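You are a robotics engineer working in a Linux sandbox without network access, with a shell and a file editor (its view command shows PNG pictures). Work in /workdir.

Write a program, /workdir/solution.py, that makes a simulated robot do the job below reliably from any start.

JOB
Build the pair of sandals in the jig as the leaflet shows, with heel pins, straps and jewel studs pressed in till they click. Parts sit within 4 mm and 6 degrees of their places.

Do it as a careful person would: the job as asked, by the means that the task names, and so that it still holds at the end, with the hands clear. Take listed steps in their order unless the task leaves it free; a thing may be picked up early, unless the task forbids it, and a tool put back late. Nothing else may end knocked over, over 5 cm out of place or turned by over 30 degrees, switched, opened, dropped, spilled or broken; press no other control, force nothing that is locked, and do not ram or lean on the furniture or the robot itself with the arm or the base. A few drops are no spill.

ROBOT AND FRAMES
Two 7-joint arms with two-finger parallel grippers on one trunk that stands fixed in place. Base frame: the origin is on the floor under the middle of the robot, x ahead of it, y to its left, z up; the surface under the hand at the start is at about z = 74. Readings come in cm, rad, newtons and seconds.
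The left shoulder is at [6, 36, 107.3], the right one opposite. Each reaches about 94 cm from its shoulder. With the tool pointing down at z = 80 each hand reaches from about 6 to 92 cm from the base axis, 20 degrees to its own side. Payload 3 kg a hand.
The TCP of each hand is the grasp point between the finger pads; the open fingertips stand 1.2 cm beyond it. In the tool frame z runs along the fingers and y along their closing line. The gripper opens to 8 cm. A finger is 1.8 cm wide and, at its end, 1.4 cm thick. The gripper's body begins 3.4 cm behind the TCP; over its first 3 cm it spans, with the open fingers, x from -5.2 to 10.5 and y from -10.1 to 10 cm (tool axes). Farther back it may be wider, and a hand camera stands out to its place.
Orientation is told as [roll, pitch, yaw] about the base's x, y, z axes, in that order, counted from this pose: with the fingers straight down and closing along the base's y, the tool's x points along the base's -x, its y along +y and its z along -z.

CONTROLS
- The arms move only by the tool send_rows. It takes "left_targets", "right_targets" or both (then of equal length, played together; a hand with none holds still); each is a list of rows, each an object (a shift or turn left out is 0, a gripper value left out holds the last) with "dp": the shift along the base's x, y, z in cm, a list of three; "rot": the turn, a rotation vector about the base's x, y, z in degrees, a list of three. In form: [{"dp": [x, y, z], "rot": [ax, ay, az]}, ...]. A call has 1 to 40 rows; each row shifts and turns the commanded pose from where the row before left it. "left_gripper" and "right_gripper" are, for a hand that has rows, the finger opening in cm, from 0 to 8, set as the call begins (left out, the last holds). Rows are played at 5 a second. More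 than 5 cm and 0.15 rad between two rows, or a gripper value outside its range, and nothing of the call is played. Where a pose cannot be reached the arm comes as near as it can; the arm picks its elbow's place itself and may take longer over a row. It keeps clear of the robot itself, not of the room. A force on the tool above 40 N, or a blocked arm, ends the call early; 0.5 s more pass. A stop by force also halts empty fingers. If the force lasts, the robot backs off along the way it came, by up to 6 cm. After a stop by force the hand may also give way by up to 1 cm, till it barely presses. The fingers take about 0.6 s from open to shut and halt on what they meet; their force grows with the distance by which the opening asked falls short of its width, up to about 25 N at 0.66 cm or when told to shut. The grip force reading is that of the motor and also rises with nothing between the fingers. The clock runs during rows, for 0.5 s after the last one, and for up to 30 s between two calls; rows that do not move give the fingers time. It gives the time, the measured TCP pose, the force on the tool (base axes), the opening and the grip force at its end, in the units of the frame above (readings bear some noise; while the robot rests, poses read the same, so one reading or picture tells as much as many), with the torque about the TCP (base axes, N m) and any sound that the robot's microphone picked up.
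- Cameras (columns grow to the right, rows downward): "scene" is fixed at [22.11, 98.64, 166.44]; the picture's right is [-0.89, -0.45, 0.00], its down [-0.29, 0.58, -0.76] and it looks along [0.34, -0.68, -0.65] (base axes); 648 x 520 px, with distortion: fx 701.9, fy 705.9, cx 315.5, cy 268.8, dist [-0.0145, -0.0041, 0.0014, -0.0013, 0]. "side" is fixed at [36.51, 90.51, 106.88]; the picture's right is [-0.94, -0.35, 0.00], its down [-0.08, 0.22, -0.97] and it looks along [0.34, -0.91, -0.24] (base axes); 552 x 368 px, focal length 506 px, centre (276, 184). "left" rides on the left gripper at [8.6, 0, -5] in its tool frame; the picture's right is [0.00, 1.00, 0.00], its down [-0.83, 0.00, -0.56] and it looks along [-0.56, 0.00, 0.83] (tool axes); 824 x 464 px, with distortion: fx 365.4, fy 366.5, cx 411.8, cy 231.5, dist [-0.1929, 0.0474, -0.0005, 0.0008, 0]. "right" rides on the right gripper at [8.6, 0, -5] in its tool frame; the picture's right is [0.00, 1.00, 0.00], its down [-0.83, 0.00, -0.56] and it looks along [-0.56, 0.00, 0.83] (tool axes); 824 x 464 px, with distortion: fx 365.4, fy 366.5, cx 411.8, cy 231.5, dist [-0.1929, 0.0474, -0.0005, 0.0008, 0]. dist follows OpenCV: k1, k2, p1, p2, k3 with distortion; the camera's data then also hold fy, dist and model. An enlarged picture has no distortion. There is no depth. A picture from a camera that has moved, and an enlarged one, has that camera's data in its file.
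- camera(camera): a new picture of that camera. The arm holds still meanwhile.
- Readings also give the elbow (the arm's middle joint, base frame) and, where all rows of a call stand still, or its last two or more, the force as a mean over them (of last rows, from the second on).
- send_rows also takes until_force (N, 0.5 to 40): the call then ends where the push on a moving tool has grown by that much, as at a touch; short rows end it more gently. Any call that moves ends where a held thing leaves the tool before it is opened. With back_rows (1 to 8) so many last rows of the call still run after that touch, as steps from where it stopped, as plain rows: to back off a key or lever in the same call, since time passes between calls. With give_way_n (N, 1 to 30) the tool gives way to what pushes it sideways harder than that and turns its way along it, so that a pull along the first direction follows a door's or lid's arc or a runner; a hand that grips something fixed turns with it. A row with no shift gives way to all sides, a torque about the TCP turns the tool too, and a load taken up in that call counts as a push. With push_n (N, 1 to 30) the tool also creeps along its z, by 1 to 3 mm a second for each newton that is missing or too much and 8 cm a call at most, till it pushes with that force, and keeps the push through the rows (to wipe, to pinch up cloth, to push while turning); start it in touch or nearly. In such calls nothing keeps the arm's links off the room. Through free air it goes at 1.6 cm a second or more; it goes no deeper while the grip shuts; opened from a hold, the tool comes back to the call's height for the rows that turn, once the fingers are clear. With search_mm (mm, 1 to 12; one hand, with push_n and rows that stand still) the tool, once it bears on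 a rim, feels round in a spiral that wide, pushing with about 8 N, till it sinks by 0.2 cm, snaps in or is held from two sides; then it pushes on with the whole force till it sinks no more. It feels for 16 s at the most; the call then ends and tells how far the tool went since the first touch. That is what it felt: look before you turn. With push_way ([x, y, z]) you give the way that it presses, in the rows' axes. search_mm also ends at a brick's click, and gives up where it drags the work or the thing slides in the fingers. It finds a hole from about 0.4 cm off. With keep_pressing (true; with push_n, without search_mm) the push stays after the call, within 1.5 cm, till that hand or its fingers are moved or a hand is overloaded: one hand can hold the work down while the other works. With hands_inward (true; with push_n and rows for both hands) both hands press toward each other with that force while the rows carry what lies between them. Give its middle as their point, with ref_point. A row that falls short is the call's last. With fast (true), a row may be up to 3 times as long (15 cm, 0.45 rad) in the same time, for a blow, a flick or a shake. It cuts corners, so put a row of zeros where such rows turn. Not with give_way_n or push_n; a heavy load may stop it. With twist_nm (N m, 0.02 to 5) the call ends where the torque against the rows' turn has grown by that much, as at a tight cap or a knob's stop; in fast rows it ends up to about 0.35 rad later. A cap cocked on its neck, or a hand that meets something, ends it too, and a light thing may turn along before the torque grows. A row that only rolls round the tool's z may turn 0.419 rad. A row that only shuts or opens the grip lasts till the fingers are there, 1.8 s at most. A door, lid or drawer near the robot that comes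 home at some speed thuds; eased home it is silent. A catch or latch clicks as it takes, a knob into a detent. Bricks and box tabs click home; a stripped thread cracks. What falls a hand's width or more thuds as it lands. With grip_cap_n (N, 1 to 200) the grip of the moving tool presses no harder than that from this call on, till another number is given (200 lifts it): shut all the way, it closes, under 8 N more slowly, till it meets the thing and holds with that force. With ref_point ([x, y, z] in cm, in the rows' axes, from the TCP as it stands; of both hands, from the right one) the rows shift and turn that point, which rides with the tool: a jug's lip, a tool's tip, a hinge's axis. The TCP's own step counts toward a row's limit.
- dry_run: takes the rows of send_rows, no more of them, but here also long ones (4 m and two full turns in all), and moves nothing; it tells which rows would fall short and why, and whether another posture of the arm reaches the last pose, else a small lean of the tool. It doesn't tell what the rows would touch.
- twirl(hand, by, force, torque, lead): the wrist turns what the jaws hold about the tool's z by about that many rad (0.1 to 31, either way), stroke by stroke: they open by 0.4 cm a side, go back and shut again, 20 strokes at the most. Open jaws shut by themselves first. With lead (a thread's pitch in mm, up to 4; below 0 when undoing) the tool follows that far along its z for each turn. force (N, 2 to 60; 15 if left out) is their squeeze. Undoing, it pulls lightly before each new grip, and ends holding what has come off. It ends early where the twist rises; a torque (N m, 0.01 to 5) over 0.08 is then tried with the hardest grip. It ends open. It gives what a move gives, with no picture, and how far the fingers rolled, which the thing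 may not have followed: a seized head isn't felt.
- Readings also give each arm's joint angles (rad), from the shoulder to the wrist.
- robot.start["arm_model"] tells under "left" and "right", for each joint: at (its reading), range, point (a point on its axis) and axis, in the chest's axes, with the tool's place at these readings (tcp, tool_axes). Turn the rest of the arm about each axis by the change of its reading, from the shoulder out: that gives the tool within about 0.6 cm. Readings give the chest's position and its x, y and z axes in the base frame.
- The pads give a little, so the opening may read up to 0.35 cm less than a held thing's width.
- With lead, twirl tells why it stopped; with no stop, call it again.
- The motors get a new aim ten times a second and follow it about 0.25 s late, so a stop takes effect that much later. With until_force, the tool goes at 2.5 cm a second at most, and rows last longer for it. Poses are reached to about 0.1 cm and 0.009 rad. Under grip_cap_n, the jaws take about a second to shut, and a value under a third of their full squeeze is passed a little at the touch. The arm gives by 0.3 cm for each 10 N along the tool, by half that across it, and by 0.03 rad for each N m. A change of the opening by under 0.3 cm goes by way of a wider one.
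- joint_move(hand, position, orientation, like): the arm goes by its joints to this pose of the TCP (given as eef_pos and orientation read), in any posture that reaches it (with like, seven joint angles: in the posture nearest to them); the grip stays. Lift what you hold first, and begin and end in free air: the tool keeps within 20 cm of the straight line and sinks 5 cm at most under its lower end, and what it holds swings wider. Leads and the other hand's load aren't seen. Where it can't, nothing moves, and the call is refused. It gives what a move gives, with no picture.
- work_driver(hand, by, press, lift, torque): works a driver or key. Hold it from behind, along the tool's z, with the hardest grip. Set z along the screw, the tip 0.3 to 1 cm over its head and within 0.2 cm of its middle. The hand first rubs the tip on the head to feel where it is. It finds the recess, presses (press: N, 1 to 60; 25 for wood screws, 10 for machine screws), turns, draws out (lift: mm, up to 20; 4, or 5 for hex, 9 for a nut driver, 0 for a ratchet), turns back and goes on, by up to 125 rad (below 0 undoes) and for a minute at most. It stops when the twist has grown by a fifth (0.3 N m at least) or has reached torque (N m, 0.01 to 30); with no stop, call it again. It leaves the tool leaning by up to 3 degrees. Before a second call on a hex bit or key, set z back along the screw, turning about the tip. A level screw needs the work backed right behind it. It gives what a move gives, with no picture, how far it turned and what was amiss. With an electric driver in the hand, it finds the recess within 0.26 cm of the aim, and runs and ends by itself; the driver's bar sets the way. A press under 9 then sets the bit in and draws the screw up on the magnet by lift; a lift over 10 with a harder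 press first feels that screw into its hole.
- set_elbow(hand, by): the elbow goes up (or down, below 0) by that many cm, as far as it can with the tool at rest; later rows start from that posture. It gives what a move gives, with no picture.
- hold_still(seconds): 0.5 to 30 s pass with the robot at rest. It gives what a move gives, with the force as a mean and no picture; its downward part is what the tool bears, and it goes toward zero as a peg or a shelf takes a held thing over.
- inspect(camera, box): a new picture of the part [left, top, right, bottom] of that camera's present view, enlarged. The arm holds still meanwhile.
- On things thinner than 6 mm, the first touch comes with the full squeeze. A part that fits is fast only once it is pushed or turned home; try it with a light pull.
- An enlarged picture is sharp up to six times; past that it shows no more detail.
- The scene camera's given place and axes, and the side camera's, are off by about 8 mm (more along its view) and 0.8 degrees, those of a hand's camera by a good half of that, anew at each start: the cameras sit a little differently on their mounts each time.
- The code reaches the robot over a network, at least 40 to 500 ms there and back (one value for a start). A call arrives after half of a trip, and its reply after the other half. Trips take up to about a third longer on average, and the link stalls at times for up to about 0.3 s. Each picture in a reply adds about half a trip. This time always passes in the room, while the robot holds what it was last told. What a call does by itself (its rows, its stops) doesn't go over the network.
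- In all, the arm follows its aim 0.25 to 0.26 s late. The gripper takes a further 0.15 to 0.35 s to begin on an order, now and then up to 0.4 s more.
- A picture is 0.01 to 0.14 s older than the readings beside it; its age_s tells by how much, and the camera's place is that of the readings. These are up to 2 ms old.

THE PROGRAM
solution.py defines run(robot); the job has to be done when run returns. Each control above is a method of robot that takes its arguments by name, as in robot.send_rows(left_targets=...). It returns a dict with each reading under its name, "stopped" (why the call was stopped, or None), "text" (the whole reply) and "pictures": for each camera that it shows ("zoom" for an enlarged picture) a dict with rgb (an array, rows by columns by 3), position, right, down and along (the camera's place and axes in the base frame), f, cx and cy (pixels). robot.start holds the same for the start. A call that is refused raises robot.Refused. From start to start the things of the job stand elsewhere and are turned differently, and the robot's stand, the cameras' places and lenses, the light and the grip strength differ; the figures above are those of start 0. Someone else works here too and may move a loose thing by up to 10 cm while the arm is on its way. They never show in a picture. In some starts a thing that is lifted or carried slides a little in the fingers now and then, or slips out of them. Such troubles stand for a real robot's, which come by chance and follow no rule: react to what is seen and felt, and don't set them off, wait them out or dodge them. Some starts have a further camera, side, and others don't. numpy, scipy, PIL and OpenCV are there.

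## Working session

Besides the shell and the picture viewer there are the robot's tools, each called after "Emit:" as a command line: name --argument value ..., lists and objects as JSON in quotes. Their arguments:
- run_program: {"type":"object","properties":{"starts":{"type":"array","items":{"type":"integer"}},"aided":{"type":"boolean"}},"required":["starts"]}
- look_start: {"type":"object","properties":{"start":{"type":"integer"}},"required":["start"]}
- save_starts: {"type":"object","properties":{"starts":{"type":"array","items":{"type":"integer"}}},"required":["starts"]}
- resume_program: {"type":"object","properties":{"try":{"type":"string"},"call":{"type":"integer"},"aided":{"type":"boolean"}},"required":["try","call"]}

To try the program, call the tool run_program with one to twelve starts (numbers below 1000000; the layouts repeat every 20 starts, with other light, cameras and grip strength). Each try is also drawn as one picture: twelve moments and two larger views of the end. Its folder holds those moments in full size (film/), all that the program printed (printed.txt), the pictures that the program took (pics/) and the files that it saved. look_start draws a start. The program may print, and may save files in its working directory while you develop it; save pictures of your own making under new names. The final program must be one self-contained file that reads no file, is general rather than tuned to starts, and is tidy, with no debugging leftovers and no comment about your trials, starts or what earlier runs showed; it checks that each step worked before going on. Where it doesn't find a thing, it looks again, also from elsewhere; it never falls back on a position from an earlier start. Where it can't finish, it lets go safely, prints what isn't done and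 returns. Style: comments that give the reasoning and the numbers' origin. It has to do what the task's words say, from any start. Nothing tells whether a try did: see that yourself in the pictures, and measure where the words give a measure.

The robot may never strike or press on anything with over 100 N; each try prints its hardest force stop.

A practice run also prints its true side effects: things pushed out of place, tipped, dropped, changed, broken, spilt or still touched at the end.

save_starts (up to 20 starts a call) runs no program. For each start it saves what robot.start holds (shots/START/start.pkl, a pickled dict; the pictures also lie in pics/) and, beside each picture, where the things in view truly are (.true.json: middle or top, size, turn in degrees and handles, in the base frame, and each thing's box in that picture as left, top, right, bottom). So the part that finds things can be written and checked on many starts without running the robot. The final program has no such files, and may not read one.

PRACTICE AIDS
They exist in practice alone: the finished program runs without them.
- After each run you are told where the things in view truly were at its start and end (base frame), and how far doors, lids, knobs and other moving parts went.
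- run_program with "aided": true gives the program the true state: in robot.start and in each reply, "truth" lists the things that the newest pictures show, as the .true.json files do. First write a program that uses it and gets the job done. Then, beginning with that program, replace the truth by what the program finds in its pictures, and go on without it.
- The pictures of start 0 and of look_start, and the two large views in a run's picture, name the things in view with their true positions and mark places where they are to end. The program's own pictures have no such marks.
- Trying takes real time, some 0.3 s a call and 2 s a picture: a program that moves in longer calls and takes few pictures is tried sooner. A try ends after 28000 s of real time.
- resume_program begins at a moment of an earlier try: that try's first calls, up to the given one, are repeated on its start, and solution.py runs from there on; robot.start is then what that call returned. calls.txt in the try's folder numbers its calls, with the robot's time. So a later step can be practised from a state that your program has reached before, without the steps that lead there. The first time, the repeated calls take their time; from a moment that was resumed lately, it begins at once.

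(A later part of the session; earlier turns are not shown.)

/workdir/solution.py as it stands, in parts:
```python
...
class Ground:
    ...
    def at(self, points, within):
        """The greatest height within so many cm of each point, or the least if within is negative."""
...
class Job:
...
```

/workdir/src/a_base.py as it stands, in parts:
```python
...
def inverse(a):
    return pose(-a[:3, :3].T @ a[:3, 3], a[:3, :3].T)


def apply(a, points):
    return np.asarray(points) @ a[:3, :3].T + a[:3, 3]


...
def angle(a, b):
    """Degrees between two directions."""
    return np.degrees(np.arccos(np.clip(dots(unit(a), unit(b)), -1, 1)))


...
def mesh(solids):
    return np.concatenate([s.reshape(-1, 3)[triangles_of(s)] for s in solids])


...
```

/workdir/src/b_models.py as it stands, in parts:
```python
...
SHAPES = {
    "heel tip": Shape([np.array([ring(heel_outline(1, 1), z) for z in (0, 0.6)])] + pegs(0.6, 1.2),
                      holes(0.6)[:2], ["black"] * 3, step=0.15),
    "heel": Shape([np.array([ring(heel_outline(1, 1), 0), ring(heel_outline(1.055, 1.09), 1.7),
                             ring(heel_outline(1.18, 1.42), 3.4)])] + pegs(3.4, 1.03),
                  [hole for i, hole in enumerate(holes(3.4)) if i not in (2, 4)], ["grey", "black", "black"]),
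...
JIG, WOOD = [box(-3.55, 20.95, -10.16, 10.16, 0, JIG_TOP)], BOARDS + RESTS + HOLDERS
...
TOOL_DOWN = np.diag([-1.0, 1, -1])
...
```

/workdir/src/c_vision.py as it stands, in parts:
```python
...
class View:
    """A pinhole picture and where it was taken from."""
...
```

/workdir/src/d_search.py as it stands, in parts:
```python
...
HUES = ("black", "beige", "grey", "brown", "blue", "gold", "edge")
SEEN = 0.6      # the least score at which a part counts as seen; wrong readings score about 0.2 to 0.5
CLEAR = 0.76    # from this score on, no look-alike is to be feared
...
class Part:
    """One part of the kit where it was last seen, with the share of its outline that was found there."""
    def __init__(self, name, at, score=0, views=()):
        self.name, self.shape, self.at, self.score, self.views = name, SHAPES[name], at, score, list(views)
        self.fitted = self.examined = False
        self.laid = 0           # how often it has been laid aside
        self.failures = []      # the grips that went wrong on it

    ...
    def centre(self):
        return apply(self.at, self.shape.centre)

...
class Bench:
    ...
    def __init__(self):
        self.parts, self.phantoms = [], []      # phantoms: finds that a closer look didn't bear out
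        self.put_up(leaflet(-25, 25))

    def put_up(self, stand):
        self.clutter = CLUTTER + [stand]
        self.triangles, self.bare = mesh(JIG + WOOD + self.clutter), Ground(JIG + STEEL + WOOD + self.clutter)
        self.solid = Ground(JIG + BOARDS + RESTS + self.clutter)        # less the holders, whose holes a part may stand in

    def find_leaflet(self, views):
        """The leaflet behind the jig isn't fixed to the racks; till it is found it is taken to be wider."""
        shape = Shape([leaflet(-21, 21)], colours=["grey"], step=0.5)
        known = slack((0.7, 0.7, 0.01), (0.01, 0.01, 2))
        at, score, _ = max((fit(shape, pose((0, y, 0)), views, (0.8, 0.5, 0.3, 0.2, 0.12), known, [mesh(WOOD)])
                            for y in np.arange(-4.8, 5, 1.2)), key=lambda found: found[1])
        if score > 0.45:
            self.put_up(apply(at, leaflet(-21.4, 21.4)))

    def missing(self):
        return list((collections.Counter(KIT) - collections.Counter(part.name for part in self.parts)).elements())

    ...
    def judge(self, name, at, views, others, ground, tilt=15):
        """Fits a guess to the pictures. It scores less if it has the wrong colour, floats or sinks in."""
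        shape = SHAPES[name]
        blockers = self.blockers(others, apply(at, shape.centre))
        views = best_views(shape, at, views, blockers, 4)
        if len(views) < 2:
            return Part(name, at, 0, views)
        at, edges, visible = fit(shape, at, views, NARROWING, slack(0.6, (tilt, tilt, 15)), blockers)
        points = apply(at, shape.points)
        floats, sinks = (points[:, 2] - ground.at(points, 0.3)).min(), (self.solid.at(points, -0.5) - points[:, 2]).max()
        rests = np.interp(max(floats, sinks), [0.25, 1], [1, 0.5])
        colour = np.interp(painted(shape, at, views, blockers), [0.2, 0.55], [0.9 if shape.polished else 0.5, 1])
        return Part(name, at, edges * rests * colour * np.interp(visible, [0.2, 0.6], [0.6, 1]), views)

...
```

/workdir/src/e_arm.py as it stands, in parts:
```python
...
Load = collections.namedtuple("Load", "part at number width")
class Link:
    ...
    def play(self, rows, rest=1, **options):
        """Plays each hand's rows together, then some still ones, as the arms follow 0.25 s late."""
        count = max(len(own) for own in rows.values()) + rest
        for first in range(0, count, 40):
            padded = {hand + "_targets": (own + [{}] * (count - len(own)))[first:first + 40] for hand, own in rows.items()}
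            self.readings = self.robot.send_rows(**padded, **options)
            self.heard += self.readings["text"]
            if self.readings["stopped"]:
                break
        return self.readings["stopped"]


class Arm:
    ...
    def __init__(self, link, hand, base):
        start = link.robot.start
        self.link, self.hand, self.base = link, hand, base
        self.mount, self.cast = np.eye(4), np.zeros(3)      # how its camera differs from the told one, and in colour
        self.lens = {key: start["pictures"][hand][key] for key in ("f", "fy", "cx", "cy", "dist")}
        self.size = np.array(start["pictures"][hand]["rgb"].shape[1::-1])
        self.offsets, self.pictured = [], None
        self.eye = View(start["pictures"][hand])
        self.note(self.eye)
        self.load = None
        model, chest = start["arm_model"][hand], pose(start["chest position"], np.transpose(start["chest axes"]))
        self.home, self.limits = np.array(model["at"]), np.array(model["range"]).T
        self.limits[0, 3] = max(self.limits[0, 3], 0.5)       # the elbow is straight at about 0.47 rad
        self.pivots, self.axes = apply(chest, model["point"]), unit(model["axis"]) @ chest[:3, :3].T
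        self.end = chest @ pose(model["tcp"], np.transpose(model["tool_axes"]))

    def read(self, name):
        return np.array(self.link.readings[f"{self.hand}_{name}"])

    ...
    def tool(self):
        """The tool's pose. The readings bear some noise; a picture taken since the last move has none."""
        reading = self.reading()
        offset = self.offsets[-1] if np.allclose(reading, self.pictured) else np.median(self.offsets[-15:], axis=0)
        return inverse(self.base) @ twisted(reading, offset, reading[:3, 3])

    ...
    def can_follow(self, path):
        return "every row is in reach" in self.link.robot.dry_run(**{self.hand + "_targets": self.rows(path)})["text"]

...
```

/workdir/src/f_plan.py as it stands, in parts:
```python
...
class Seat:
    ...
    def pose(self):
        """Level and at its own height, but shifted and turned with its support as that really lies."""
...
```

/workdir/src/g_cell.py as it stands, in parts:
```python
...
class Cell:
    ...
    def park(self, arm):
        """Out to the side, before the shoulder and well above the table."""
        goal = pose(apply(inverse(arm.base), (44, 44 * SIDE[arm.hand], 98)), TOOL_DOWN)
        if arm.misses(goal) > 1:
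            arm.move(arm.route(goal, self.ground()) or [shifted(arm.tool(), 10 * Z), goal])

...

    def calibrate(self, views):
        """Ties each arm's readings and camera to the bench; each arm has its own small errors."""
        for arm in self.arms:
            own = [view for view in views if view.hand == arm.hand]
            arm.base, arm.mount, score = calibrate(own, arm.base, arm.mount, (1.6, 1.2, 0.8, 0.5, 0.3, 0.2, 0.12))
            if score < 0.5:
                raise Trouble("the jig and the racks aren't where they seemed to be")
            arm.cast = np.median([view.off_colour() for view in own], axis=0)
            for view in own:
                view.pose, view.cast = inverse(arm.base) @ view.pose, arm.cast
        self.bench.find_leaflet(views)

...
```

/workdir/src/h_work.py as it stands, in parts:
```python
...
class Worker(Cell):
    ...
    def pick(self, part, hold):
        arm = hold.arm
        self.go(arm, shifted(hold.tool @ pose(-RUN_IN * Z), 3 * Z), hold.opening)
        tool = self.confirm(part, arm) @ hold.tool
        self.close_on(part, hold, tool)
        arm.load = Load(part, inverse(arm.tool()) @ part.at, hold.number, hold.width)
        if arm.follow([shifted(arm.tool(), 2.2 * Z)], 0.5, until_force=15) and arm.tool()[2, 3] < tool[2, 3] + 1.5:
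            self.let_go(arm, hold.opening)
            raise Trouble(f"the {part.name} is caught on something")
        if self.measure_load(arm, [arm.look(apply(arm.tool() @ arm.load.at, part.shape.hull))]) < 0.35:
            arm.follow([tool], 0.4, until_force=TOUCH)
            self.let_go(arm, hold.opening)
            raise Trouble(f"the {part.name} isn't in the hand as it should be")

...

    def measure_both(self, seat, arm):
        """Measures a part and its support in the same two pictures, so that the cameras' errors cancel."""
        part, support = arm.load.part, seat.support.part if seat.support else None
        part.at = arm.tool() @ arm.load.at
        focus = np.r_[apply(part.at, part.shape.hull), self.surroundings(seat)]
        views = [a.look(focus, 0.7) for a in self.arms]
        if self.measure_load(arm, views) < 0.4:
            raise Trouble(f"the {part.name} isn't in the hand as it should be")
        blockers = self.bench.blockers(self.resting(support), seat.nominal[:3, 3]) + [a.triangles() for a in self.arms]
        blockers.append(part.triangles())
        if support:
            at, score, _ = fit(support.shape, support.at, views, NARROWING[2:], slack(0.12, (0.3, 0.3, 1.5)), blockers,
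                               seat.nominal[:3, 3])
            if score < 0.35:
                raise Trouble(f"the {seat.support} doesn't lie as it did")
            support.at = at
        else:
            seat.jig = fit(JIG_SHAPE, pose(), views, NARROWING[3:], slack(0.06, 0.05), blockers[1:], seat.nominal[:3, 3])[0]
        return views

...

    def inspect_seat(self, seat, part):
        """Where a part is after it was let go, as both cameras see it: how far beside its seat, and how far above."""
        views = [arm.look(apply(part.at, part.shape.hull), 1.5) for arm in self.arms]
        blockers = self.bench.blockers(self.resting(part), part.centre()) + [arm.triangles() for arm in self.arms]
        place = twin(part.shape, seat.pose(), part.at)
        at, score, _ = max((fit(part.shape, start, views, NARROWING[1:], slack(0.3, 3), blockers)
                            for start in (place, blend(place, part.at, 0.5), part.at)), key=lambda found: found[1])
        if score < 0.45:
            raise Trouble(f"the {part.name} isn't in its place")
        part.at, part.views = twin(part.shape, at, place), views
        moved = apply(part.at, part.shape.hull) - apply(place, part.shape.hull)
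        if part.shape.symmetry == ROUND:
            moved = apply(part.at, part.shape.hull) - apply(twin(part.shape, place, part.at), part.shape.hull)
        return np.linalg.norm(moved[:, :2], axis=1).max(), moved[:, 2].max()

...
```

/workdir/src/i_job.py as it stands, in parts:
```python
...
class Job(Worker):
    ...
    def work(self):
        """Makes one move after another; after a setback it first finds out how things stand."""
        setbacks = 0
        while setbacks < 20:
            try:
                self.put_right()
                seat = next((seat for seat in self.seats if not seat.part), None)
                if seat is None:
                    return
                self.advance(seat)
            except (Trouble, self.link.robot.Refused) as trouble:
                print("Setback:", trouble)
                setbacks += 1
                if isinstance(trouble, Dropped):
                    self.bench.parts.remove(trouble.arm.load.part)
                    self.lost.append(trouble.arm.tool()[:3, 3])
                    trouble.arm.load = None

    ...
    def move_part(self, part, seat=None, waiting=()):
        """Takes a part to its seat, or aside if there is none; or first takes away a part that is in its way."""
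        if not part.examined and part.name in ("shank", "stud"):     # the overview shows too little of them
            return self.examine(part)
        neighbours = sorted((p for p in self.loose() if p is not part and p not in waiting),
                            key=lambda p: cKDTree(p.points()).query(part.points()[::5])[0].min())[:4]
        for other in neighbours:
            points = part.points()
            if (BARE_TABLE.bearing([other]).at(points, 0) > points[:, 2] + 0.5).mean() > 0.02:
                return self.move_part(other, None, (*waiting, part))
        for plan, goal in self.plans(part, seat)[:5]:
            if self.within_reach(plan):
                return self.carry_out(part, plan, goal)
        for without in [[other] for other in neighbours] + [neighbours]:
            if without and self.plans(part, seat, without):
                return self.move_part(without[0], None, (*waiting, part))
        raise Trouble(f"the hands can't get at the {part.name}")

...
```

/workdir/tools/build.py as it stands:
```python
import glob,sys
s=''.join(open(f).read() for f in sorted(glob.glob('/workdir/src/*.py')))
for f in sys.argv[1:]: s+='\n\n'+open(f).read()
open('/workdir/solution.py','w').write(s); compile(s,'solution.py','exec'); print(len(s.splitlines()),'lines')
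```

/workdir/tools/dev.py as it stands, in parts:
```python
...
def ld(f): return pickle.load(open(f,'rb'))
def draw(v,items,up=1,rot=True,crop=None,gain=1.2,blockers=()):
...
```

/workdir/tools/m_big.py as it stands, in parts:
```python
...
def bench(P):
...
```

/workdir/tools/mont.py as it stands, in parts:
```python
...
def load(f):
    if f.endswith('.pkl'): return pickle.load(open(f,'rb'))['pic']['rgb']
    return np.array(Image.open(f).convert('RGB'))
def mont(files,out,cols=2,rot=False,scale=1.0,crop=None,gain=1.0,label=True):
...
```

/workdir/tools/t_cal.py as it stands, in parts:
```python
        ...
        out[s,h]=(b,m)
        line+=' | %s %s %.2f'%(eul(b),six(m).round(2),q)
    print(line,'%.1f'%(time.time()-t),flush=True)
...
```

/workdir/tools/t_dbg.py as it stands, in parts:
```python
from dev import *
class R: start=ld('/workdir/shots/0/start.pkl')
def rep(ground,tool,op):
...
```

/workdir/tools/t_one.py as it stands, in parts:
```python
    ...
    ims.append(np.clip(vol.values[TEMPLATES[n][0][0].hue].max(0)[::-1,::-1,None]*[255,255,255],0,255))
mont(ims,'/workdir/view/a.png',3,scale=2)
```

```bash
cd /workdir && cat > tools/x_dev.py <<'E'
# ======================= development wrapper (never in the final file)
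import os as _os, json as _json, pickle as _pk, time as _time, traceback as _tb
try:
    import threadpoolctl as _tp; _tp.threadpool_limits(1)
except Exception: pass
cv2.setNumThreads(1)
np.set_printoptions(precision=2, suppress=True, linewidth=200)
_CFG = {}
class _D: calls = 0; t = 0; f = None; nview = 0; t0 = _time.time(); job = None
def _log(*a):
    _D.f.write('%4d %4.0f %4.0f ' % (_D.calls, _D.t, _time.time() - _D.t0) + ' '.join(str(x) for x in a) + '\n'); _D.f.flush()
def _eul(M): return np.r_[M[:3, 3], Rotation.from_matrix(M[:3, :3]).as_euler('xyz', degrees=True)].round(2)
def _six(M): return np.r_[M[:3, 3], np.degrees(Rotation.from_matrix(M[:3, :3]).as_rotvec())].round(2)
class _Robot:
    def __init__(s, r): s._r = r; s.start = r.start; s.Refused = r.Refused
    def __getattr__(s, n):
        f = getattr(s._r, n)
        def g(**k):
            _D.calls += 1
            try: r = f(**k)
            except s._r.Refused as e: _log('   REFUSED', n, e); raise
            _D.t = r.get('time_s', _D.t)
            extra = {a: b for a, b in r.items() if a not in s._known and not a.startswith(('left', 'right')) and n != 'dry_run'}
            if n == 'send_rows':
                h = 'left' if 'left_targets' in k else 'right'
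                if r['stopped'] or extra or any(x in k for x in ('until_force', 'push_n')) or _CFG.get('verbose'):
                    _log('      rows', h, len(k[h + '_targets']), {a: b for a, b in k.items() if 'targets' not in a}, 'stop:', r['stopped'], 'F', r[h + '_wrist_force'], 'op', r[h + '_opening'], extra)
            if n == 'dry_run' and 'every row' not in r['text']: _log('      dry', r['text'])
            if r.get('truth'): s.truth = r['truth']
            return r
        return g
    _known = {'stopped', 'text', 'time_s', 'chest position', 'chest axes', 'truth', 'pictures'}
def _vid(v):
    if not hasattr(v, 'file'):
        _D.nview += 1; v.file = _os.path.abspath('v%03d.pkl' % _D.nview)
    if not _os.path.exists(v.file):
        d = dict(v.__dict__, levels={}, coats={}, votes=None); d['rgb'] = cv2.imencode('.png', v.rgb, [cv2.IMWRITE_PNG_COMPRESSION, 1])[1]; d['valid'] = np.packbits(v.valid)
        _pk.dump(d, open(v.file, 'wb'))
    return v.file
def _vload(f, cache={}):
    if f not in cache:
        v = View.__new__(View); v.__dict__.update(_pk.load(open(f, 'rb'))); v.rgb = cv2.imdecode(v.rgb, 1)
        v.valid = np.unpackbits(v.valid)[:v.rgb.size // 3].reshape(v.rgb.shape[:2]); cache[f] = v
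    return cache[f]
def _pd(p): return dict({k: v for k, v in p.__dict__.items() if k != 'shape'}, views=[_vid(v) for v in p.views])
def _pl(d):
    p = Part(d['name'], d['at']); p.__dict__.update(d); p.views = [_vload(f) for f in d['views']]; return p
def _save(j):
    ix = j.bench.parts.index
    d = dict(calls=_D.calls, start=j.link.robot.start, readings={k: v for k, v in j.link.readings.items() if k != 'pictures'}, leaf=j.bench.clutter[-1], parts=[_pd(p) for p in j.bench.parts],
             phantoms=[_pd(p) for p in j.bench.phantoms], job={k: v for k, v in j.__dict__.items() if k not in ('link', 'bench', 'arms', 'seats')},
             arms=[dict(base=a.base, mount=a.mount, cast=a.cast, offsets=a.offsets, pictured=a.pictured, load=a.load and (ix(a.load.part),) + tuple(a.load[1:])) for a in j.arms],
             seats=[dict({k: v for k, v in s.__dict__.items() if k not in ('step', 'support', 'nominal')}, part=s.part and ix(s.part)) for s in j.seats])
    st = _os.path.abspath('start.pkl')
    if not _os.path.exists(st): _pk.dump(d['start'], open(st, 'wb'))
    d['start'] = st; _pk.dump(d, open('ck%04d.pkl' % _D.calls, 'wb'))
def _load(robot, f):
    d = _pk.load(open(f, 'rb')); robot.start = _pk.load(open(d['start'], 'rb'))
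    global find_bench
    keep, find_bench = find_bench, lambda *a: (pose(), 1)
    j = Job(robot); find_bench = keep
    j.link.readings = d['readings']; j.bench.put_up(d['leaf']); j.__dict__.update(d['job'])
    j.bench.parts = [_pl(p) for p in d['parts']]; j.bench.phantoms = [_pl(p) for p in d['phantoms']]
    for a, x in zip(j.arms, d['arms']):
        a.__dict__.update(x); a.load = x['load'] and Load(j.bench.parts[x['load'][0]], *x['load'][1:])
    for s, x in zip(j.seats, d['seats']):
        s.__dict__.update(x); s.part = None if x['part'] is None else j.bench.parts[x['part']]
    _D.calls = d['calls']; return j
def _hd(h): return '%s w%.1f/%.1f th%d lean%d yaw%d c%.1f' % (h.arm.hand[0], h.width, h.opening, angle(h.grip[:3, 2], -Z), angle(h.tool[:3, 2], -Z), _eul(h.tool @ pose(rotation=TOOL_DOWN))[5], h.cost)
def _wrap(cls, name, before=None, after=None):
    f = getattr(cls, name)
    def g(self, *a, **k):
        c = before(self, *a, **k) if before else None
        r = f(self, *a, **k)
        if after: after(self, r, c, *a, **k)
        return r
    setattr(cls, name, g)
class _Stop(Exception): pass
def _ck(j):
    _save(j)
    if sum(s.part is not None for s in j.seats) >= _CFG.get('seats', 99) or _D.setbacks >= _CFG.get('setbacks', 99) or _time.time() - _D.t0 > _CFG.get('seconds', 1e9): raise _Stop
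def _items(name, items):
    _pk.dump(items, open('o%04d_%s.pkl' % (_D.calls, name), 'wb'))
def _install():
    _D.setbacks = 0
    global print
    _p = print
    def print(*a):
        _log('##', *a); _D.setbacks += a[0].startswith('Setback')
        if not a[0].startswith('Done'): _p(_D.calls, *a)
    _wrap(Job, 'put_right', _ck)
    _wrap(Arm, 'look', None, lambda s, r, c, *a, **k: (setattr(_D, 'last', (getattr(_D, 'last', []) + [r])[-4:]), s.mount[0, 3] and _vid(r)))
    _wrap(Cell, 'calibrate', None, lambda s, r, c, v: _log('calibrated', [_vid(x)[-8:-4] for x in v][::21], [(_six(a.base), _six(a.mount)) for a in s.arms], 'leaf', s.bench.clutter[-1][0, :, 1].mean().round(1)))
    _wrap(Bench, 'search', lambda s, *a: len(s.parts), lambda s, r, c, v, lo, hi: _log('search', lo, hi, [_vid(x)[-8:-4] for x in v][-4:], ''.join('\n          + %s %s %.2f' % (p.name, _eul(p.at), p.score) for p in s.parts[c:]), 'missing', s.missing(), [(p.name, p.centre().round(), round(p.score, 2)) for p in r[:4]]))
    def ex(s, r, c, p):
        _log('examined', c, '->', p.name, _eul(p.at), '%.2f' % p.score, p in s.bench.parts, [_vid(v)[-8:-4] for v in _D.last[-3:]]); _items('examine', ([_vid(v) for v in p.views], [(p.name, p.at)]))
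    _wrap(Cell, 'examine', lambda s, p: '%s %s %.2f' % (p.name, _eul(p.at), p.score), ex)
    _wrap(Job, 'carry_out', lambda s, p, pl, seat: _log('PLAN', p.name, _eul(p.at), '->', seat, '%.1f' % pl.cost, _hd(pl.pick), '|', _hd(pl.put), '' if pl.meeting is None else 'HANDOVER %s' % _eul(pl.meeting)))
    def cf(s, r, c, p, arm):
        _log('   confirm', (_six(p.at @ inverse(c))[3:]), (p.at - c)[:3, 3]); _items('confirm', ([_vid(_D.last[-1])], [(p.name, p.at)]))
    _wrap(Worker, 'confirm', lambda s, p, arm: p.at.copy(), cf)
    _wrap(Worker, 'close_on', None, lambda s, r, c, p, h, t: _log('   closed', h.arm.read('opening'), 'of %.2f' % h.width, 'grip', h.arm.read('gripper_force'), 'off', _six(inverse(t) @ h.arm.tool())))
    def ml(s, r, c, arm, views):
        _log('   load %.2f' % r, (arm.load.at - c)[:3, 3], _six(arm.load.at @ inverse(c))[3:], [_vid(v)[-8:-4] for v in views]); _items('load', ([_vid(v) for v in views], [(arm.load.part.name, arm.tool() @ arm.load.at)]))
    _wrap(Worker, 'measure_load', lambda s, arm, v: arm.load.at.copy(), ml)
    def mb(s, r, c, seat, arm):
        sp = seat.support and seat.support.part
        _log('   support', _eul(sp.at) if sp else _six(seat.jig), 'part', _eul(arm.load.part.at)); _items('both', ([_vid(v) for v in r], [(arm.load.part.name, arm.load.part.at)] + ([(sp.name, sp.at)] if sp else [('jig', seat.jig)])))
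    _wrap(Worker, 'measure_both', None, mb)
    _wrap(Worker, 'let_go', lambda s, arm, o: _log('   let go at', _eul(arm.tool() @ arm.load.at)))
    def ins(s, r, c, seat, p):
        _log('   seat', np.round(r, 2), _eul(p.at), 'wanted', _eul(seat.pose())); _items('seat', ([_vid(v) for v in p.views], [(p.name, p.at)]))
    _wrap(Worker, 'inspect_seat', None, ins)
    _wrap(Worker, 'press', None, lambda s, r, c, *a: _log('   pressed', r))
    if _CFG.get('verbose'):
        _wrap(Arm, 'follow', None, lambda s, r, c, path, *a, **k: path and _log('         arrival', _six(inverse(path[-1]) @ s.tool())))
    global fit
    _fit = fit
    if _CFG.get('fits'):
        def fit(shape, *a, **k):
            r = _fit(shape, *a, **k)
            who = __import__('sys')._getframe(1).f_code.co_name
            if who not in ('judge', 'find_leaflet'): _log('         fit', who, '%.2f %.2f' % r[1:])
            return r
_real_run = run
def run(robot):
    _CFG.update(_json.load(open('/workdir/devcfg.json'))); _D.f = open('log.txt', 'w'); _install(); robot = _Robot(robot)
    try:
        if _CFG.get('resume'):
            j = _load(robot, _CFG['resume'])
            if _CFG.get('code'): exec(open(_CFG['code']).read(), dict(globals(), j=j, robot=robot)); return
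            j.work()
            for arm in j.arms: j.park(arm)
        else: _real_run(robot)
    except _Stop: _log('stopped by config')
    except Exception: _log(_tb.format_exc()); print('CRASH', _tb.format_exc()[-600:])
    _log('end, cpu %.0f' % _time.process_time(), 'rss', __import__('resource').getrusage(0).ru_maxrss // 1000)
E
cat > tools/ov.py <<'E'
# usage: ov.py RUN pattern... : draws the saved overlays
from dev import *
exec(open('/workdir/tools/x_dev.py').read().split('_real_run')[0])
d=glob.glob('/workdir/runs/%s*'%sys.argv[1])[0]; ims=[]
for pat in sys.argv[2:]:
    if pat[0]=='v': ims.append(draw(_vload(d+'/'+pat+'.pkl'),[])); continue
    for f in sorted(glob.glob(d+'/o*%s*.pkl'%pat)):
        vs,items=ld(f)
        for v in vs[:int(os.environ.get('NV',2))]:
            v=_vload(v); it=[(JIG_SHAPE if n=='jig' else SHAPES[n],at) for n,at in items]
            im=draw(v,it,blockers=[apply(a,s.triangles) for s,a in it]+[mesh(JIG+WOOD)]); cv2.putText(im,os.path.basename(f)[:-4]+' '+v.file[-8:-4],(5,22),0,.8,(255,255,0),2); ims.append(im)
mont(ims,'/workdir/view/a.png',int(os.environ.get('NC',2)))
print(len(ims))
E
cat tools/mont.py; cat /tmp/det_?.txt; echo '{"seats":6,"setbacks":3,"verbose":1,"fits":1}' > devcfg.json; python tools/build.py tools/x_dev.py
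```

```text
import sys,pickle,numpy as np,cv2,glob
from PIL import Image
def load(f):
    if f.endswith('.pkl'): return pickle.load(open(f,'rb'))['pic']['rgb']
    return np.array(Image.open(f).convert('RGB'))
def mont(files,out,cols=2,rot=False,scale=1.0,crop=None,gain=1.0,label=True):
    ims=[]
    for f in files:
        a=load(f) if isinstance(f,str) else f
        if rot: a=a[::-1,::-1]
        if crop: a=a[crop[1]:crop[3],crop[0]:crop[2]]
        a=np.ascontiguousarray(np.clip(a*gain,0,255).astype(np.uint8))
        if scale!=1: a=cv2.resize(a,None,fx=scale,fy=scale,interpolation=cv2.INTER_AREA if scale<1 else cv2.INTER_CUBIC)
        if label and isinstance(f,str): cv2.putText(a,f.split('/')[-1][:-4],(3,14),0,0.5,(255,255,0),1)
        ims.append(a)
    h=max(a.shape[0] for a in ims); w=max(a.shape[1] for a in ims)
    rows=(len(ims)+cols-1)//cols
    M=np.zeros((rows*h,cols*w,3),np.uint8)
    for i,a in enumerate(ims): M[i//cols*h:i//cols*h+a.shape[0],i%cols*w:i%cols*w+a.shape[1]]=a
    Image.fromarray(M).save(out)
0 71s leaf -0.0 | stud 0.62 d0.1 t0/0
1 65s leaf 2.2
10 62s leaf 0.0 | stud 0.72 d0.1 t10/0
11 69s leaf 0.0 | stud 0.64 d0.1 t0/0 || MISS shank x1 (0.56 d7.1 [ 24. -24.]) (0.36 d0.1 [ 31. -25.]) (0.33 d2.0 [ 29. -25.])
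2335 lines
```

```bash
ps aux | grep t_det | head -3; wc -l /workdir/src/*.py; cat /tmp/det_?.txt
```

```text
agent     4039  0.0  0.0   4320  2692 ?        S    21:42   0:00 grep t_det
   200 /workdir/src/a_base.py
   167 /workdir/src/b_models.py
   349 /workdir/src/c_vision.py
   406 /workdir/src/d_search.py
   270 /workdir/src/e_arm.py
   260 /workdir/src/f_plan.py
   172 /workdir/src/g_cell.py
   212 /workdir/src/h_work.py
   160 /workdir/src/i_job.py
  2196 total
0 71s leaf -0.0 | stud 0.62 d0.1 t0/0
1 65s leaf 2.2
10 62s leaf 0.0 | stud 0.72 d0.1 t10/0
11 69s leaf 0.0 | stud 0.64 d0.1 t0/0 || MISS shank x1 (0.56 d7.1 [ 24. -24.]) (0.36 d0.1 [ 31. -25.]) (0.33 d2.0 [ 29. -25.])
```

Emit:
run_program --starts '[21]' --aided true

```text
start 21: the program ran to its end; ended at 302 s after 149 calls; force stops 0; side effects: none; picture: runs/011_start21/film.png
truly, at the start (base frame, cm): heel tip middle [79.5, 1.8, 75.3], turned 4.0 degrees; pegged heel middle [80.3, 9.4, 76.6], turned -1.0 degrees; left slotted sole middle [53.6, -1.2, 77.4], turned -102.0 degrees; bent shank middle [76.0, 35.3, 74.1], turned -4.0 degrees; left footbed middle [60.0, 25.6, 76.3], turned -102.0 degrees; heel tip middle [79.1, -7.6, 75.3], turned -120.0 degrees; pegged heel middle [79.4, -15.0, 76.6], turned 0.0 degrees; right slotted sole middle [61.1, -19.5, 77.3], turned 0.0 degrees; bent shank middle [49.5, -44.6, 74.1], turned -7.0 degrees; right footbed middle [61.1, -30.6, 77.2], turned 0.0 degrees; padded heel pin middle [70.4, 12.3, 75.6], turned -72.0 degrees; tall silver strap middle [89.7, 29.7, 76.8], turned -7.0 degrees; low glitter strap middle [75.7, 19.5, 76.3], turned 25.0 degrees; jewel stud middle [74.5, 11.7, 75.2], turned -112.0 degrees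; padded heel pin middle [65.7, -6.8, 75.7], turned 134.0 degrees; tall silver strap middle [77.0, -29.8, 77.4], turned 0.0 degrees
truly, at the end (base frame, cm): heel tip middle [52.4, 2.0, 75.7], turned 0.0 degrees; pegged heel middle [80.3, 9.4, 76.6], turned -1.0 degrees; left slotted sole middle [39.7, -19.9, 75.8], turned -90.0 degrees; bent shank middle [76.0, 35.3, 74.1], turned -4.0 degrees; left footbed middle [60.0, 25.6, 76.3], turned -102.0 degrees; heel tip middle [79.1, -7.6, 75.3], turned -120.0 degrees; pegged heel middle [79.4, -15.0, 76.6], turned 0.0 degrees; right slotted sole middle [61.1, -19.5, 77.3], turned 0.0 degrees; bent shank middle [49.5, -44.6, 74.1], turned -7.0 degrees; right footbed middle [61.1, -30.6, 77.2], turned 0.0 degrees; padded heel pin middle [70.4, 12.3, 75.6], turned -72.0 degrees; tall silver strap middle [89.7, 29.7, 76.8], turned -7.0 degrees; low glitter strap middle [75.7, 19.5, 76.3], turned 25.0 degrees; jewel stud middle [74.5, 11.7, 75.2], turned -112.0 degrees; padded heel pin middle [43.5, 14.0, 74.9], turned -90.0 degrees; tall silver strap middle [77.0, -29.8, 77.4], turned 0.0 degrees
114 Setback: the heel tip won't go in
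146 Setback: the hands can't get at the heel
149 Setback: the hands can't get at the heel
```

```bash
cd /workdir; cut -c1-230 runs/011_start21/log.txt | grep -v "rows.*stop: None F.*{}$" | head -220
```

```text
  33   36   67          fit <genexpr> 0.12 0.32
  33   36   67          fit <genexpr> 0.11 0.32
  33   36   68          fit <genexpr> 0.11 0.33
  33   36   68          fit <genexpr> 0.18 0.44
  33   36   69          fit <genexpr> 0.26 0.52
  33   36   69          fit <genexpr> 0.54 0.51
  33   36   70          fit <genexpr> 0.53 0.50
  33   36   70          fit <genexpr> 0.18 0.33
  33   36   71          fit <genexpr> 0.22 0.53
  33   36   73 calibrated ['v001', 'v022'] [(array([52.63, -3.03, 73.93,  0.  , -0.12,  0.  ]), array([ 0.63,  0.54,  0.38, -0.19,  0.08,  0.47])), (array([52.7 , -2.84, 73.86, -0.  , -0.06,  0.01]), array([ 0.44, -0.14,  0.33, -0
  33   36  152 search [-20 -48] [47 48] ['v019', 'v020', 'v021', 'v022'] 
          + shank [ 19.9   38.55   0.62  -0.   -17.57  -3.94] 0.97
          + left footbed [   9.31   37.07    2.37   -0.22  -11.3  -102.38] 0.94
          + heel tip [27.17  4.73  0.35  0.04  0.05  3.84] 0.93
          + right sole [  0.01 -16.51   5.01   0.07   0.19  -0.02] 0.90
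          + shank [ -6.64 -41.17   0.65  -0.01 -17.61  -6.55] 0.89
          + left sole [   2.8    10.08    5.05   -0.04   -0.2  -102.06] 0.85
          + right footbed [ -0.01 -27.61   5.02   0.03  -0.03  -0.01] 0.85
          + pin [  16.05   14.68    2.56    0.64   63.49 -160.79] 0.85
          + tall strap [ 24.42 -26.8    1.54   0.07  -0.03  -0.04] 0.81
          + heel [ 27.15 -11.99   0.4    0.05  -0.06   0.4 ] 0.82
          + low strap [23.14 22.48  1.35  0.01 -0.1  25.3 ] 0.79
          + tall strap [ 37.09  32.68   0.97   0.     0.01 172.43] 0.79
          + heel [28.04 12.35  0.4  -0.04 -0.05 -0.77] 0.83
          + heel tip [  26.3    -4.92    0.35   -0.06   -0.08 -119.83] 0.88
          + low strap [ 42.05 -33.04   0.94   0.02  -0.06  80.73] 0.84
          + pin [14.6  -2.47  2.39 14.39 70.62 59.27] 0.73
          + stud [ 17.28 -39.69   0.58   3.83  15.38 -20.6 ] 0.62
          + stud [21.82 14.72  0.95  8.45  9.52 28.27] 0.62 missing [] []
  34   69  164          arrival [ 0.05 -0.05  0.08 -0.11 -0.19  0.16]
  36   74  169          arrival [-0.05  0.01 -0.04  0.04 -0.23 -0.24]
  37   74  171 examined pin [14.6  -2.47  2.39 14.39 70.62 59.27] 0.73 -> pin [14.57 -2.46  2.52 40.08 64.81 86.69] 0.86 True ['v022', 'v023', 'v024']
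  38   79  173          arrival [ 0.04  0.02 -0.06 -0.01 -0.1   0.18]
  40   83  177          arrival [-0.07  0.03  0.09 -0.02  0.    0.13]
  41   83  179 examined stud [ 17.28 -39.69   0.58   3.83  15.38 -20.6 ] 0.62 -> stud [ 17.42 -39.78   0.67   0.     0.02 -23.67] 0.98 True ['v024', 'v025', 'v026']
  42   86  181          arrival [-0.    0.03 -0.01 -0.05  0.01 -0.01]
  44   92  186          arrival [ 0.05 -0.16 -0.08 -0.07  0.03 -0.01]
  45   92  188 examined stud [21.82 14.72  0.95  8.45  9.52 28.27] 0.62 -> stud [21.92 14.71  1.05  0.02  0.02 23.49] 0.99 True ['v026', 'v027', 'v028']
  46   92  198 PLAN left sole [   2.8    10.08    5.05   -0.04   -0.2  -102.06] -> None 1.3 r w5.6/6.6 th0 lean0 yaw77 c0.1 | r w5.6/6.6 th0 lean17 yaw90 c1.1 
  47  103  200          arrival [-0.02 -0.08 -0.03  0.19 -0.19 -0.02]
  48  108  202          arrival [ 0.06  0.02 -0.12  0.2  -0.02  0.07]
  49  108  204          fit confirm 0.98 0.65
  49  108  205    confirm [0.01 0.07 0.02] [-0.   -0.01 -0.01]
  50  110  206          arrival [-0.08 -0.03  0.05  0.27 -0.07  0.09]
  51  112  207          arrival [ 0.05  0.02 -0.01 -0.35  0.1  -0.36]
  52  113  208          arrival [-0.07 -0.06  0.    0.1  -0.07  0.21]
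  53  114  208          arrival [ 0.07  0.02 -0.05  0.1  -0.07  0.21]
  54  116  210    closed 5.57 of 5.57 grip 42.8 off [ 0.04  0.06 -0.04 -0.13  0.1   0.21]
  55  118  212          arrival [ 0.03 -0.01  0.05 -0.   -0.11 -0.  ]
  56  118  214          fit measure_load 0.99 0.61
  56  118  214    load 0.99 [-0.04  0.08 -0.03] [-0.2  -0.08 -0.28] ['v030']
  57  121  219          arrival [-0.04  0.03  0.06  0.05  0.12 -0.36]
  58  123  222          arrival [-0.06 -0.01 -0.14 -0.14  0.01  0.24]
  58  123  222    let go at [-13.01  -8.2    1.    -0.29 -17.15 -89.74]
  60  127  224          arrival [ 0.06  0.    0.07  0.   -0.11 -0.  ]
  61  130  226          arrival [ 0.06  0.04  0.03  0.01 -0.23 -0.17]
  63  136  231          arrival [ 0.    0.08 -0.13 -0.17  0.43  0.12]
  64  136  234 examined left sole [-13.01  -8.21   0.83  -0.   -17.32 -89.83] 0.00 -> left sole [-12.94  -8.29   1.46   0.31 -14.05 -89.91] 0.91 True ['v030', 'v031', 'v032']
  65  136  247 PLAN pin [14.57 -2.46  2.52 40.08 64.81 86.69] -> None 0.7 l w3.4/4.4 th72 lean1 yaw-136 c0.1 | l w3.4/4.4 th72 lean0 yaw0 c0.1 
  66  152  251          arrival [ 0.13  0.13 -0.09  0.01 -0.11  0.05]
  67  157  254          arrival [ 0.13  0.03  0.17  0.11  0.12 -0.06]
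  68  157  256          fit confirm 0.98 0.67
  68  157  256    confirm [-0.42  0.46 -0.04] [-0.01 -0.   -0.01]
  69  159  257          arrival [-0.02 -0.08 -0.03 -0.13  0.06  0.24]
  70  161  258          arrival [-0.05  0.    0.02 -0.13  0.06 -0.27]
  71  163  259    closed 3.23 of 3.38 grip 42.3 off [-0.05  0.    0.03 -0.13  0.06 -0.27]
  72  164  261          arrival [-0.02 -0.09  0.04  0.    0.    0.  ]
  73  164  263          fit measure_load 0.98 0.68
  73  164  263    load 0.98 [-0.    0.01 -0.04] [-0.11 -0.83 -0.35] ['v034']
  74  170  268          arrival [-0.07 -0.06 -0.07  0.   -0.16  0.38]
  75  173  270       rows left 8 {'until_force': 3} stop: stopped in row 8 (left hand): the force on the tool changed by as much as was asked; the commanded pose now lies on the row's line, as far along as the tool got F [0.7, -0.
  75  173  270          arrival [-0.03 -0.09 -0.14  0.01 -0.05 -0.02]
  75  173  270    let go at [ -11.06   16.91    1.76   42.65   65.89 -134.65]
  77  176  272          arrival [-0.    0.03  0.09  0.    0.    0.  ]
  78  178  274          arrival [ 0.04  0.06 -0.02 -0.09  0.19  0.09]
  80  185  279          arrival [ 0.08  0.07 -0.02  0.14 -0.1  -0.3 ]
  81  185  282 examined pin [ -11.05   16.89    1.61   37.85   66.41 -139.04] 0.00 -> pin [ -11.03   16.93    1.76   36.94   65.46 -140.42] 0.93 True ['v034', 'v035', 'v036']
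  82  185  288 PLAN heel tip [27.17  4.73  0.35  0.04  0.05  3.84] -> heel tip of the left sandal 4.0 l w3.6/4.0 th8 lean8 yaw3 c1.4 | l w3.6/4.6 th8 lean8 yaw0 c1.0 
  83  196  292          arrival [-0.06 -0.09 -0.11 -0.27  0.04 -0.19]
  84  196  294          fit confirm 0.99 0.98
  84  196  295    confirm [-0.02  0.    0.17] [0.01 0.01 0.03]
  85  198  296          arrival [ 0.01  0.08 -0.   -0.17 -0.08  0.1 ]
  86  201  297          arrival [ 0.01 -0.02 -0.03 -0.17 -0.08  0.1 ]
  87  202  299    closed 3.48 of 3.60 grip 42.1 off [ 0.03 -0.01 -0.01  0.32 -0.08 -0.01]
  88  204  300          arrival [-0.03 -0.02 -0.03  0.    0.    0.  ]
  89  204  302          fit measure_load 0.99 0.79
  89  204  302    load 0.99 [ 0.02 -0.01 -0.1 ] [0.1  0.36 0.18] ['v038']
  90  207  305          arrival [-0.04  0.09  0.02 -0.12  0.    0.02]
  91  213  311          arrival [-0.03 -0.02 -0.01 -0.22  0.06 -0.11]
  93  213  315          fit measure_load 0.96 0.78
  93  213  315    load 0.96 [-0.02 -0.02  0.02] [ 0.12 -0.31  0.05] ['v039', 'v040']
  93  213  315          fit measure_both 0.87 0.57
  93  213  315    support [-0.   -0.01  0.03  0.01  0.03  0.01] part [ 0.01  5.07  2.68  0.11 -0.21 -0.02]
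  94  215  316          arrival [-0.04 -0.09  0.02 -0.1  -0.33  0.08]
  95  216  317          arrival [-0.05  0.01 -0.03  0.01  0.19  0.07]
  96  217  318          arrival [-0.05  0.01 -0.02  0.01  0.19  0.07]
  97  218  319       rows left 6 {'until_force': 5} stop: stopped in row 4 (left hand): the force on the tool changed by as much as was asked; the commanded pose now lies on the row's line, as far along as the tool got F [0.6, -0.
  97  218  319          arrival [ 0.01 -0.1  -0.29  0.01  0.19  0.07]
  98  220  321          arrival [-0.04  0.12 -0.   -0.19 -0.33 -0.43]
 100  220  325          fit measure_load 0.93 0.78
 100  220  325    load 0.93 [-0.03 -0.    0.02] [-0.12 -0.27 -0.08] ['v041', 'v042']
 100  220  325          fit measure_both 0.81 0.56
 100  220  325    support [ 0.   -0.01  0.04  0.    0.01  0.01] part [ 0.07  5.13  2.75  0.21 -0.5   0.54]
 101  222  327          arrival [-0.01 -0.03 -0.07  0.04 -0.06 -0.1 ]
 102  223  328          arrival [ 0.01 -0.04  0.04  0.04 -0.06 -0.1 ]
 103  225  329       rows left 6 {'until_force': 5} stop: stopped in row 5 (left hand): the force on the tool changed by as much as was asked; the commanded pose now lies on the row's line, as far along as the tool got F [-0.7, -0
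 103  225  329          arrival [-0.01 -0.05 -0.21  0.24 -0.06  0.41]
 104  227  331          arrival [-0.09  0.05 -0.03  0.04 -0.06 -0.1 ]
 106  227  335          fit measure_load 0.94 0.78
 106  227  335    load 0.94 [ 0.04  0.   -0.03] [ 0.12  0.27 -0.07] ['v043', 'v044']
 106  227  335          fit measure_both 0.82 0.57
 106  227  335    support [-0.01  0.    0.02  0.01  0.04  0.01] part [ 0.03  5.07  2.76 -0.21  0.28  0.15]
 107  229  337          arrival [ 0.02 -0.04 -0.01 -0.21  0.29 -0.05]
 108  231  339       rows left 6 {'until_force': 5} stop: stopped in row 6 (left hand): the force on the tool changed by as much as was asked; the commanded pose now lies on the row's line, as far along as the tool got F [0.1, 0.8
 108  231  339          arrival [-0.05  0.   -0.21 -0.21 -0.23 -0.05]
 109  232  341          arrival [ 0.06 -0.04  0.02 -0.21 -0.23 -0.05]
 111  232  344          fit measure_load 0.95 0.77
 111  232  344    load 0.95 [-0.03  0.    0.02] [-0.09 -0.16  0.06] ['v045', 'v046']
 111  232  344          fit measure_both 0.78 0.56
 111  232  344    support [ 0.03 -0.01  0.04  0.01  0.02  0.01] part [-0.    4.97  2.7   0.28 -0.31  0.05]
 112  234  346          arrival [ 0.01  0.04  0.    0.33  0.03 -0.11]
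 113  236  347       rows left 6 {'until_force': 5} stop: stopped in row 6 (left hand): the force on the tool changed by as much as was asked; the commanded pose now lies on the row's line, as far along as the tool got F [0.2, 0.7
 113  236  347          arrival [-0.02  0.04 -0.23  0.31  0.14 -0.22]
 114  238  349          arrival [-0.02  0.02  0.03 -0.07  0.14 -0.11]
 114  238  349 ## Setback: the heel tip won't go in
 115  241  352          arrival [-0.03 -0.07  0.03 -0.21 -0.03  0.24]
 116  243  354       rows left 8 {'until_force': 3} stop: stopped in row 8 (left hand): the force on the tool changed by as much as was asked; the commanded pose now lies on the row's line, as far along as the tool got F [0.2, -0.
 116  243  354          arrival [ 0.02  0.04 -0.1  -0.21 -0.03  0.24]
 116  243  354    let go at [-8.7  24.03  0.11  0.46 -0.06 -0.33]
 118  247  357          arrival [0.03 0.04 0.05 0.   0.   0.  ]
 119  249  359          arrival [-0.07 -0.07 -0.13 -0.03 -0.06 -0.09]
 121  256  364          arrival [-0.06 -0.03 -0.01 -0.15  0.13  0.12]
 122  256  367 examined heel tip [-8.7  24.03  0.   -0.    0.   -0.33] 0.00 -> heel tip [-8.71 24.04  0.17 -0.01 -0.07 -0.47] 0.96 True ['v046', 'v047', 'v048']
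 123  256  369 PLAN heel tip [-8.71 24.04  0.17 -0.01 -0.07 -0.47] -> heel tip of the left sandal 1.6 l w3.0/4.0 th0 lean0 yaw-90 c0.4 | l w3.0/4.0 th0 lean0 yaw-89 c0.3 
 124  261  371          arrival [ 0.1  -0.18 -0.07  0.05 -0.15 -0.1 ]
 125  261  373          fit confirm 0.97 1.00
 125  261  373    confirm [ 0.01 -0.03  0.01] [ 0.    0.01 -0.02]
 126  264  374          arrival [-0.12  0.03 -0.05  0.08 -0.15  0.02]
 127  266  375          arrival [-0.01  0.05  0.07  0.08 -0.04  0.02]
 128  267  376          arrival [-0.02 -0.04  0.06  0.08 -0.15  0.02]
 129  268  377          arrival [-0.01 -0.02  0.01 -0.44 -0.04  0.08]
 130  269  378    closed 2.86 of 3.00 grip 42.7 off [-0.01 -0.02  0.01 -0.32  0.48  0.02]
 131  271  379          arrival [ 0.03 -0.04 -0.05  0.    0.    0.  ]
 132  271  382          fit measure_load 0.95 0.74
 132  271  382    load 0.95 [-0.03 -0.01 -0.03] [ 0.14  0.32 -0.15] ['v050']
 133  277  387          arrival [ 0.08  0.09 -0.13  0.23 -0.07  0.16]
 134  280  390          arrival [ 0.07  0.02  0.03 -0.   -0.08  0.15]
 135  284  394          arrival [ 0.13 -0.02  0.1  -0.35 -0.01  0.12]
 137  284  397          fit measure_load 0.92 0.75
 137  284  397    load 0.92 [-0.05 -0.03  0.03] [-0.14 -0.65  0.13] ['v051', 'v052']
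 137  284  397          fit measure_both 0.78 0.24
 137  284  397    support [-0.02 -0.04  0.05  0.   -0.   -0.  ] part [ 0.04  5.04  2.67 -0.6  -0.06 -0.28]
 138  286  399          arrival [-0.01 -0.03 -0.02  0.   -0.15 -0.12]
 139  288  401          arrival [-0.06  0.06 -0.06  0.12 -0.26 -0.01]
 139  288  401    let go at [ 0.03  4.89  0.86 -0.26  0.12  0.01]
 141  292  403          arrival [ 0.   -0.05 -0.02  0.    0.    0.  ]
 143  292  407          fit <genexpr> 0.86 1.00
 143  292  407          fit <genexpr> 0.86 1.00
 143  292  407          fit <genexpr> 0.86 1.00
 143  292  407    seat [0.07 0.04] [ 0.04  4.93  0.88  0.04 -0.15  0.09] wanted [-0.02  4.96  0.85  0.   -0.   -0.  ]
 143  292  407 ## Done: heel tip of the left sandal
 144  292  410       dry right hand would fall short: row 11, 12, 13, 14 (row 11: the arm would meet the other arm; short by 0.9 cm and 0.07 rad; no clear posture reaches the last pose from here; it does with the tool turned by [0
 145  292  411       dry right hand would fall short: row 10, 11, 12 (row 10: the arm would meet the other arm; short by 2.3 cm and 0.367 rad; another posture of the arm reaches the last pose)
 146  292  412       dry left hand would fall short: row 12, 13, 14 (row 12: the arm would meet the other arm; short by 5.2 cm and 0.419 rad; no clear posture reaches the last pose from here; it does with the tool turned by [-0.19
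 146  292  418 ## Setback: the hands can't get at the heel
 147  292  423       dry right hand would fall short: row 11, 12, 13, 14 (row 11: the arm would meet the other arm; short by 0.9 cm and 0.07 rad; no clear posture reaches the last pose from here; it does with the tool turned by [0
 148  292  424       dry right hand would fall short: row 10, 11, 12 (row 10: the arm would meet the other arm; short by 2.3 cm and 0.367 rad; another posture of the arm reaches the last pose)
 149  292  426       dry left hand would fall short: row 12, 13, 14 (row 12: the arm would meet the other arm; short by 5.2 cm and 0.419 rad; no clear posture reaches the last pose from here; it does with the tool turned by [-0.19
 149  292  429 ## Setback: the hands can't get at the heel
 149  292  429 stopped by config
 149  292  429 end, cpu 149 rss 778
```

View /workdir/runs/011_start21/film.png

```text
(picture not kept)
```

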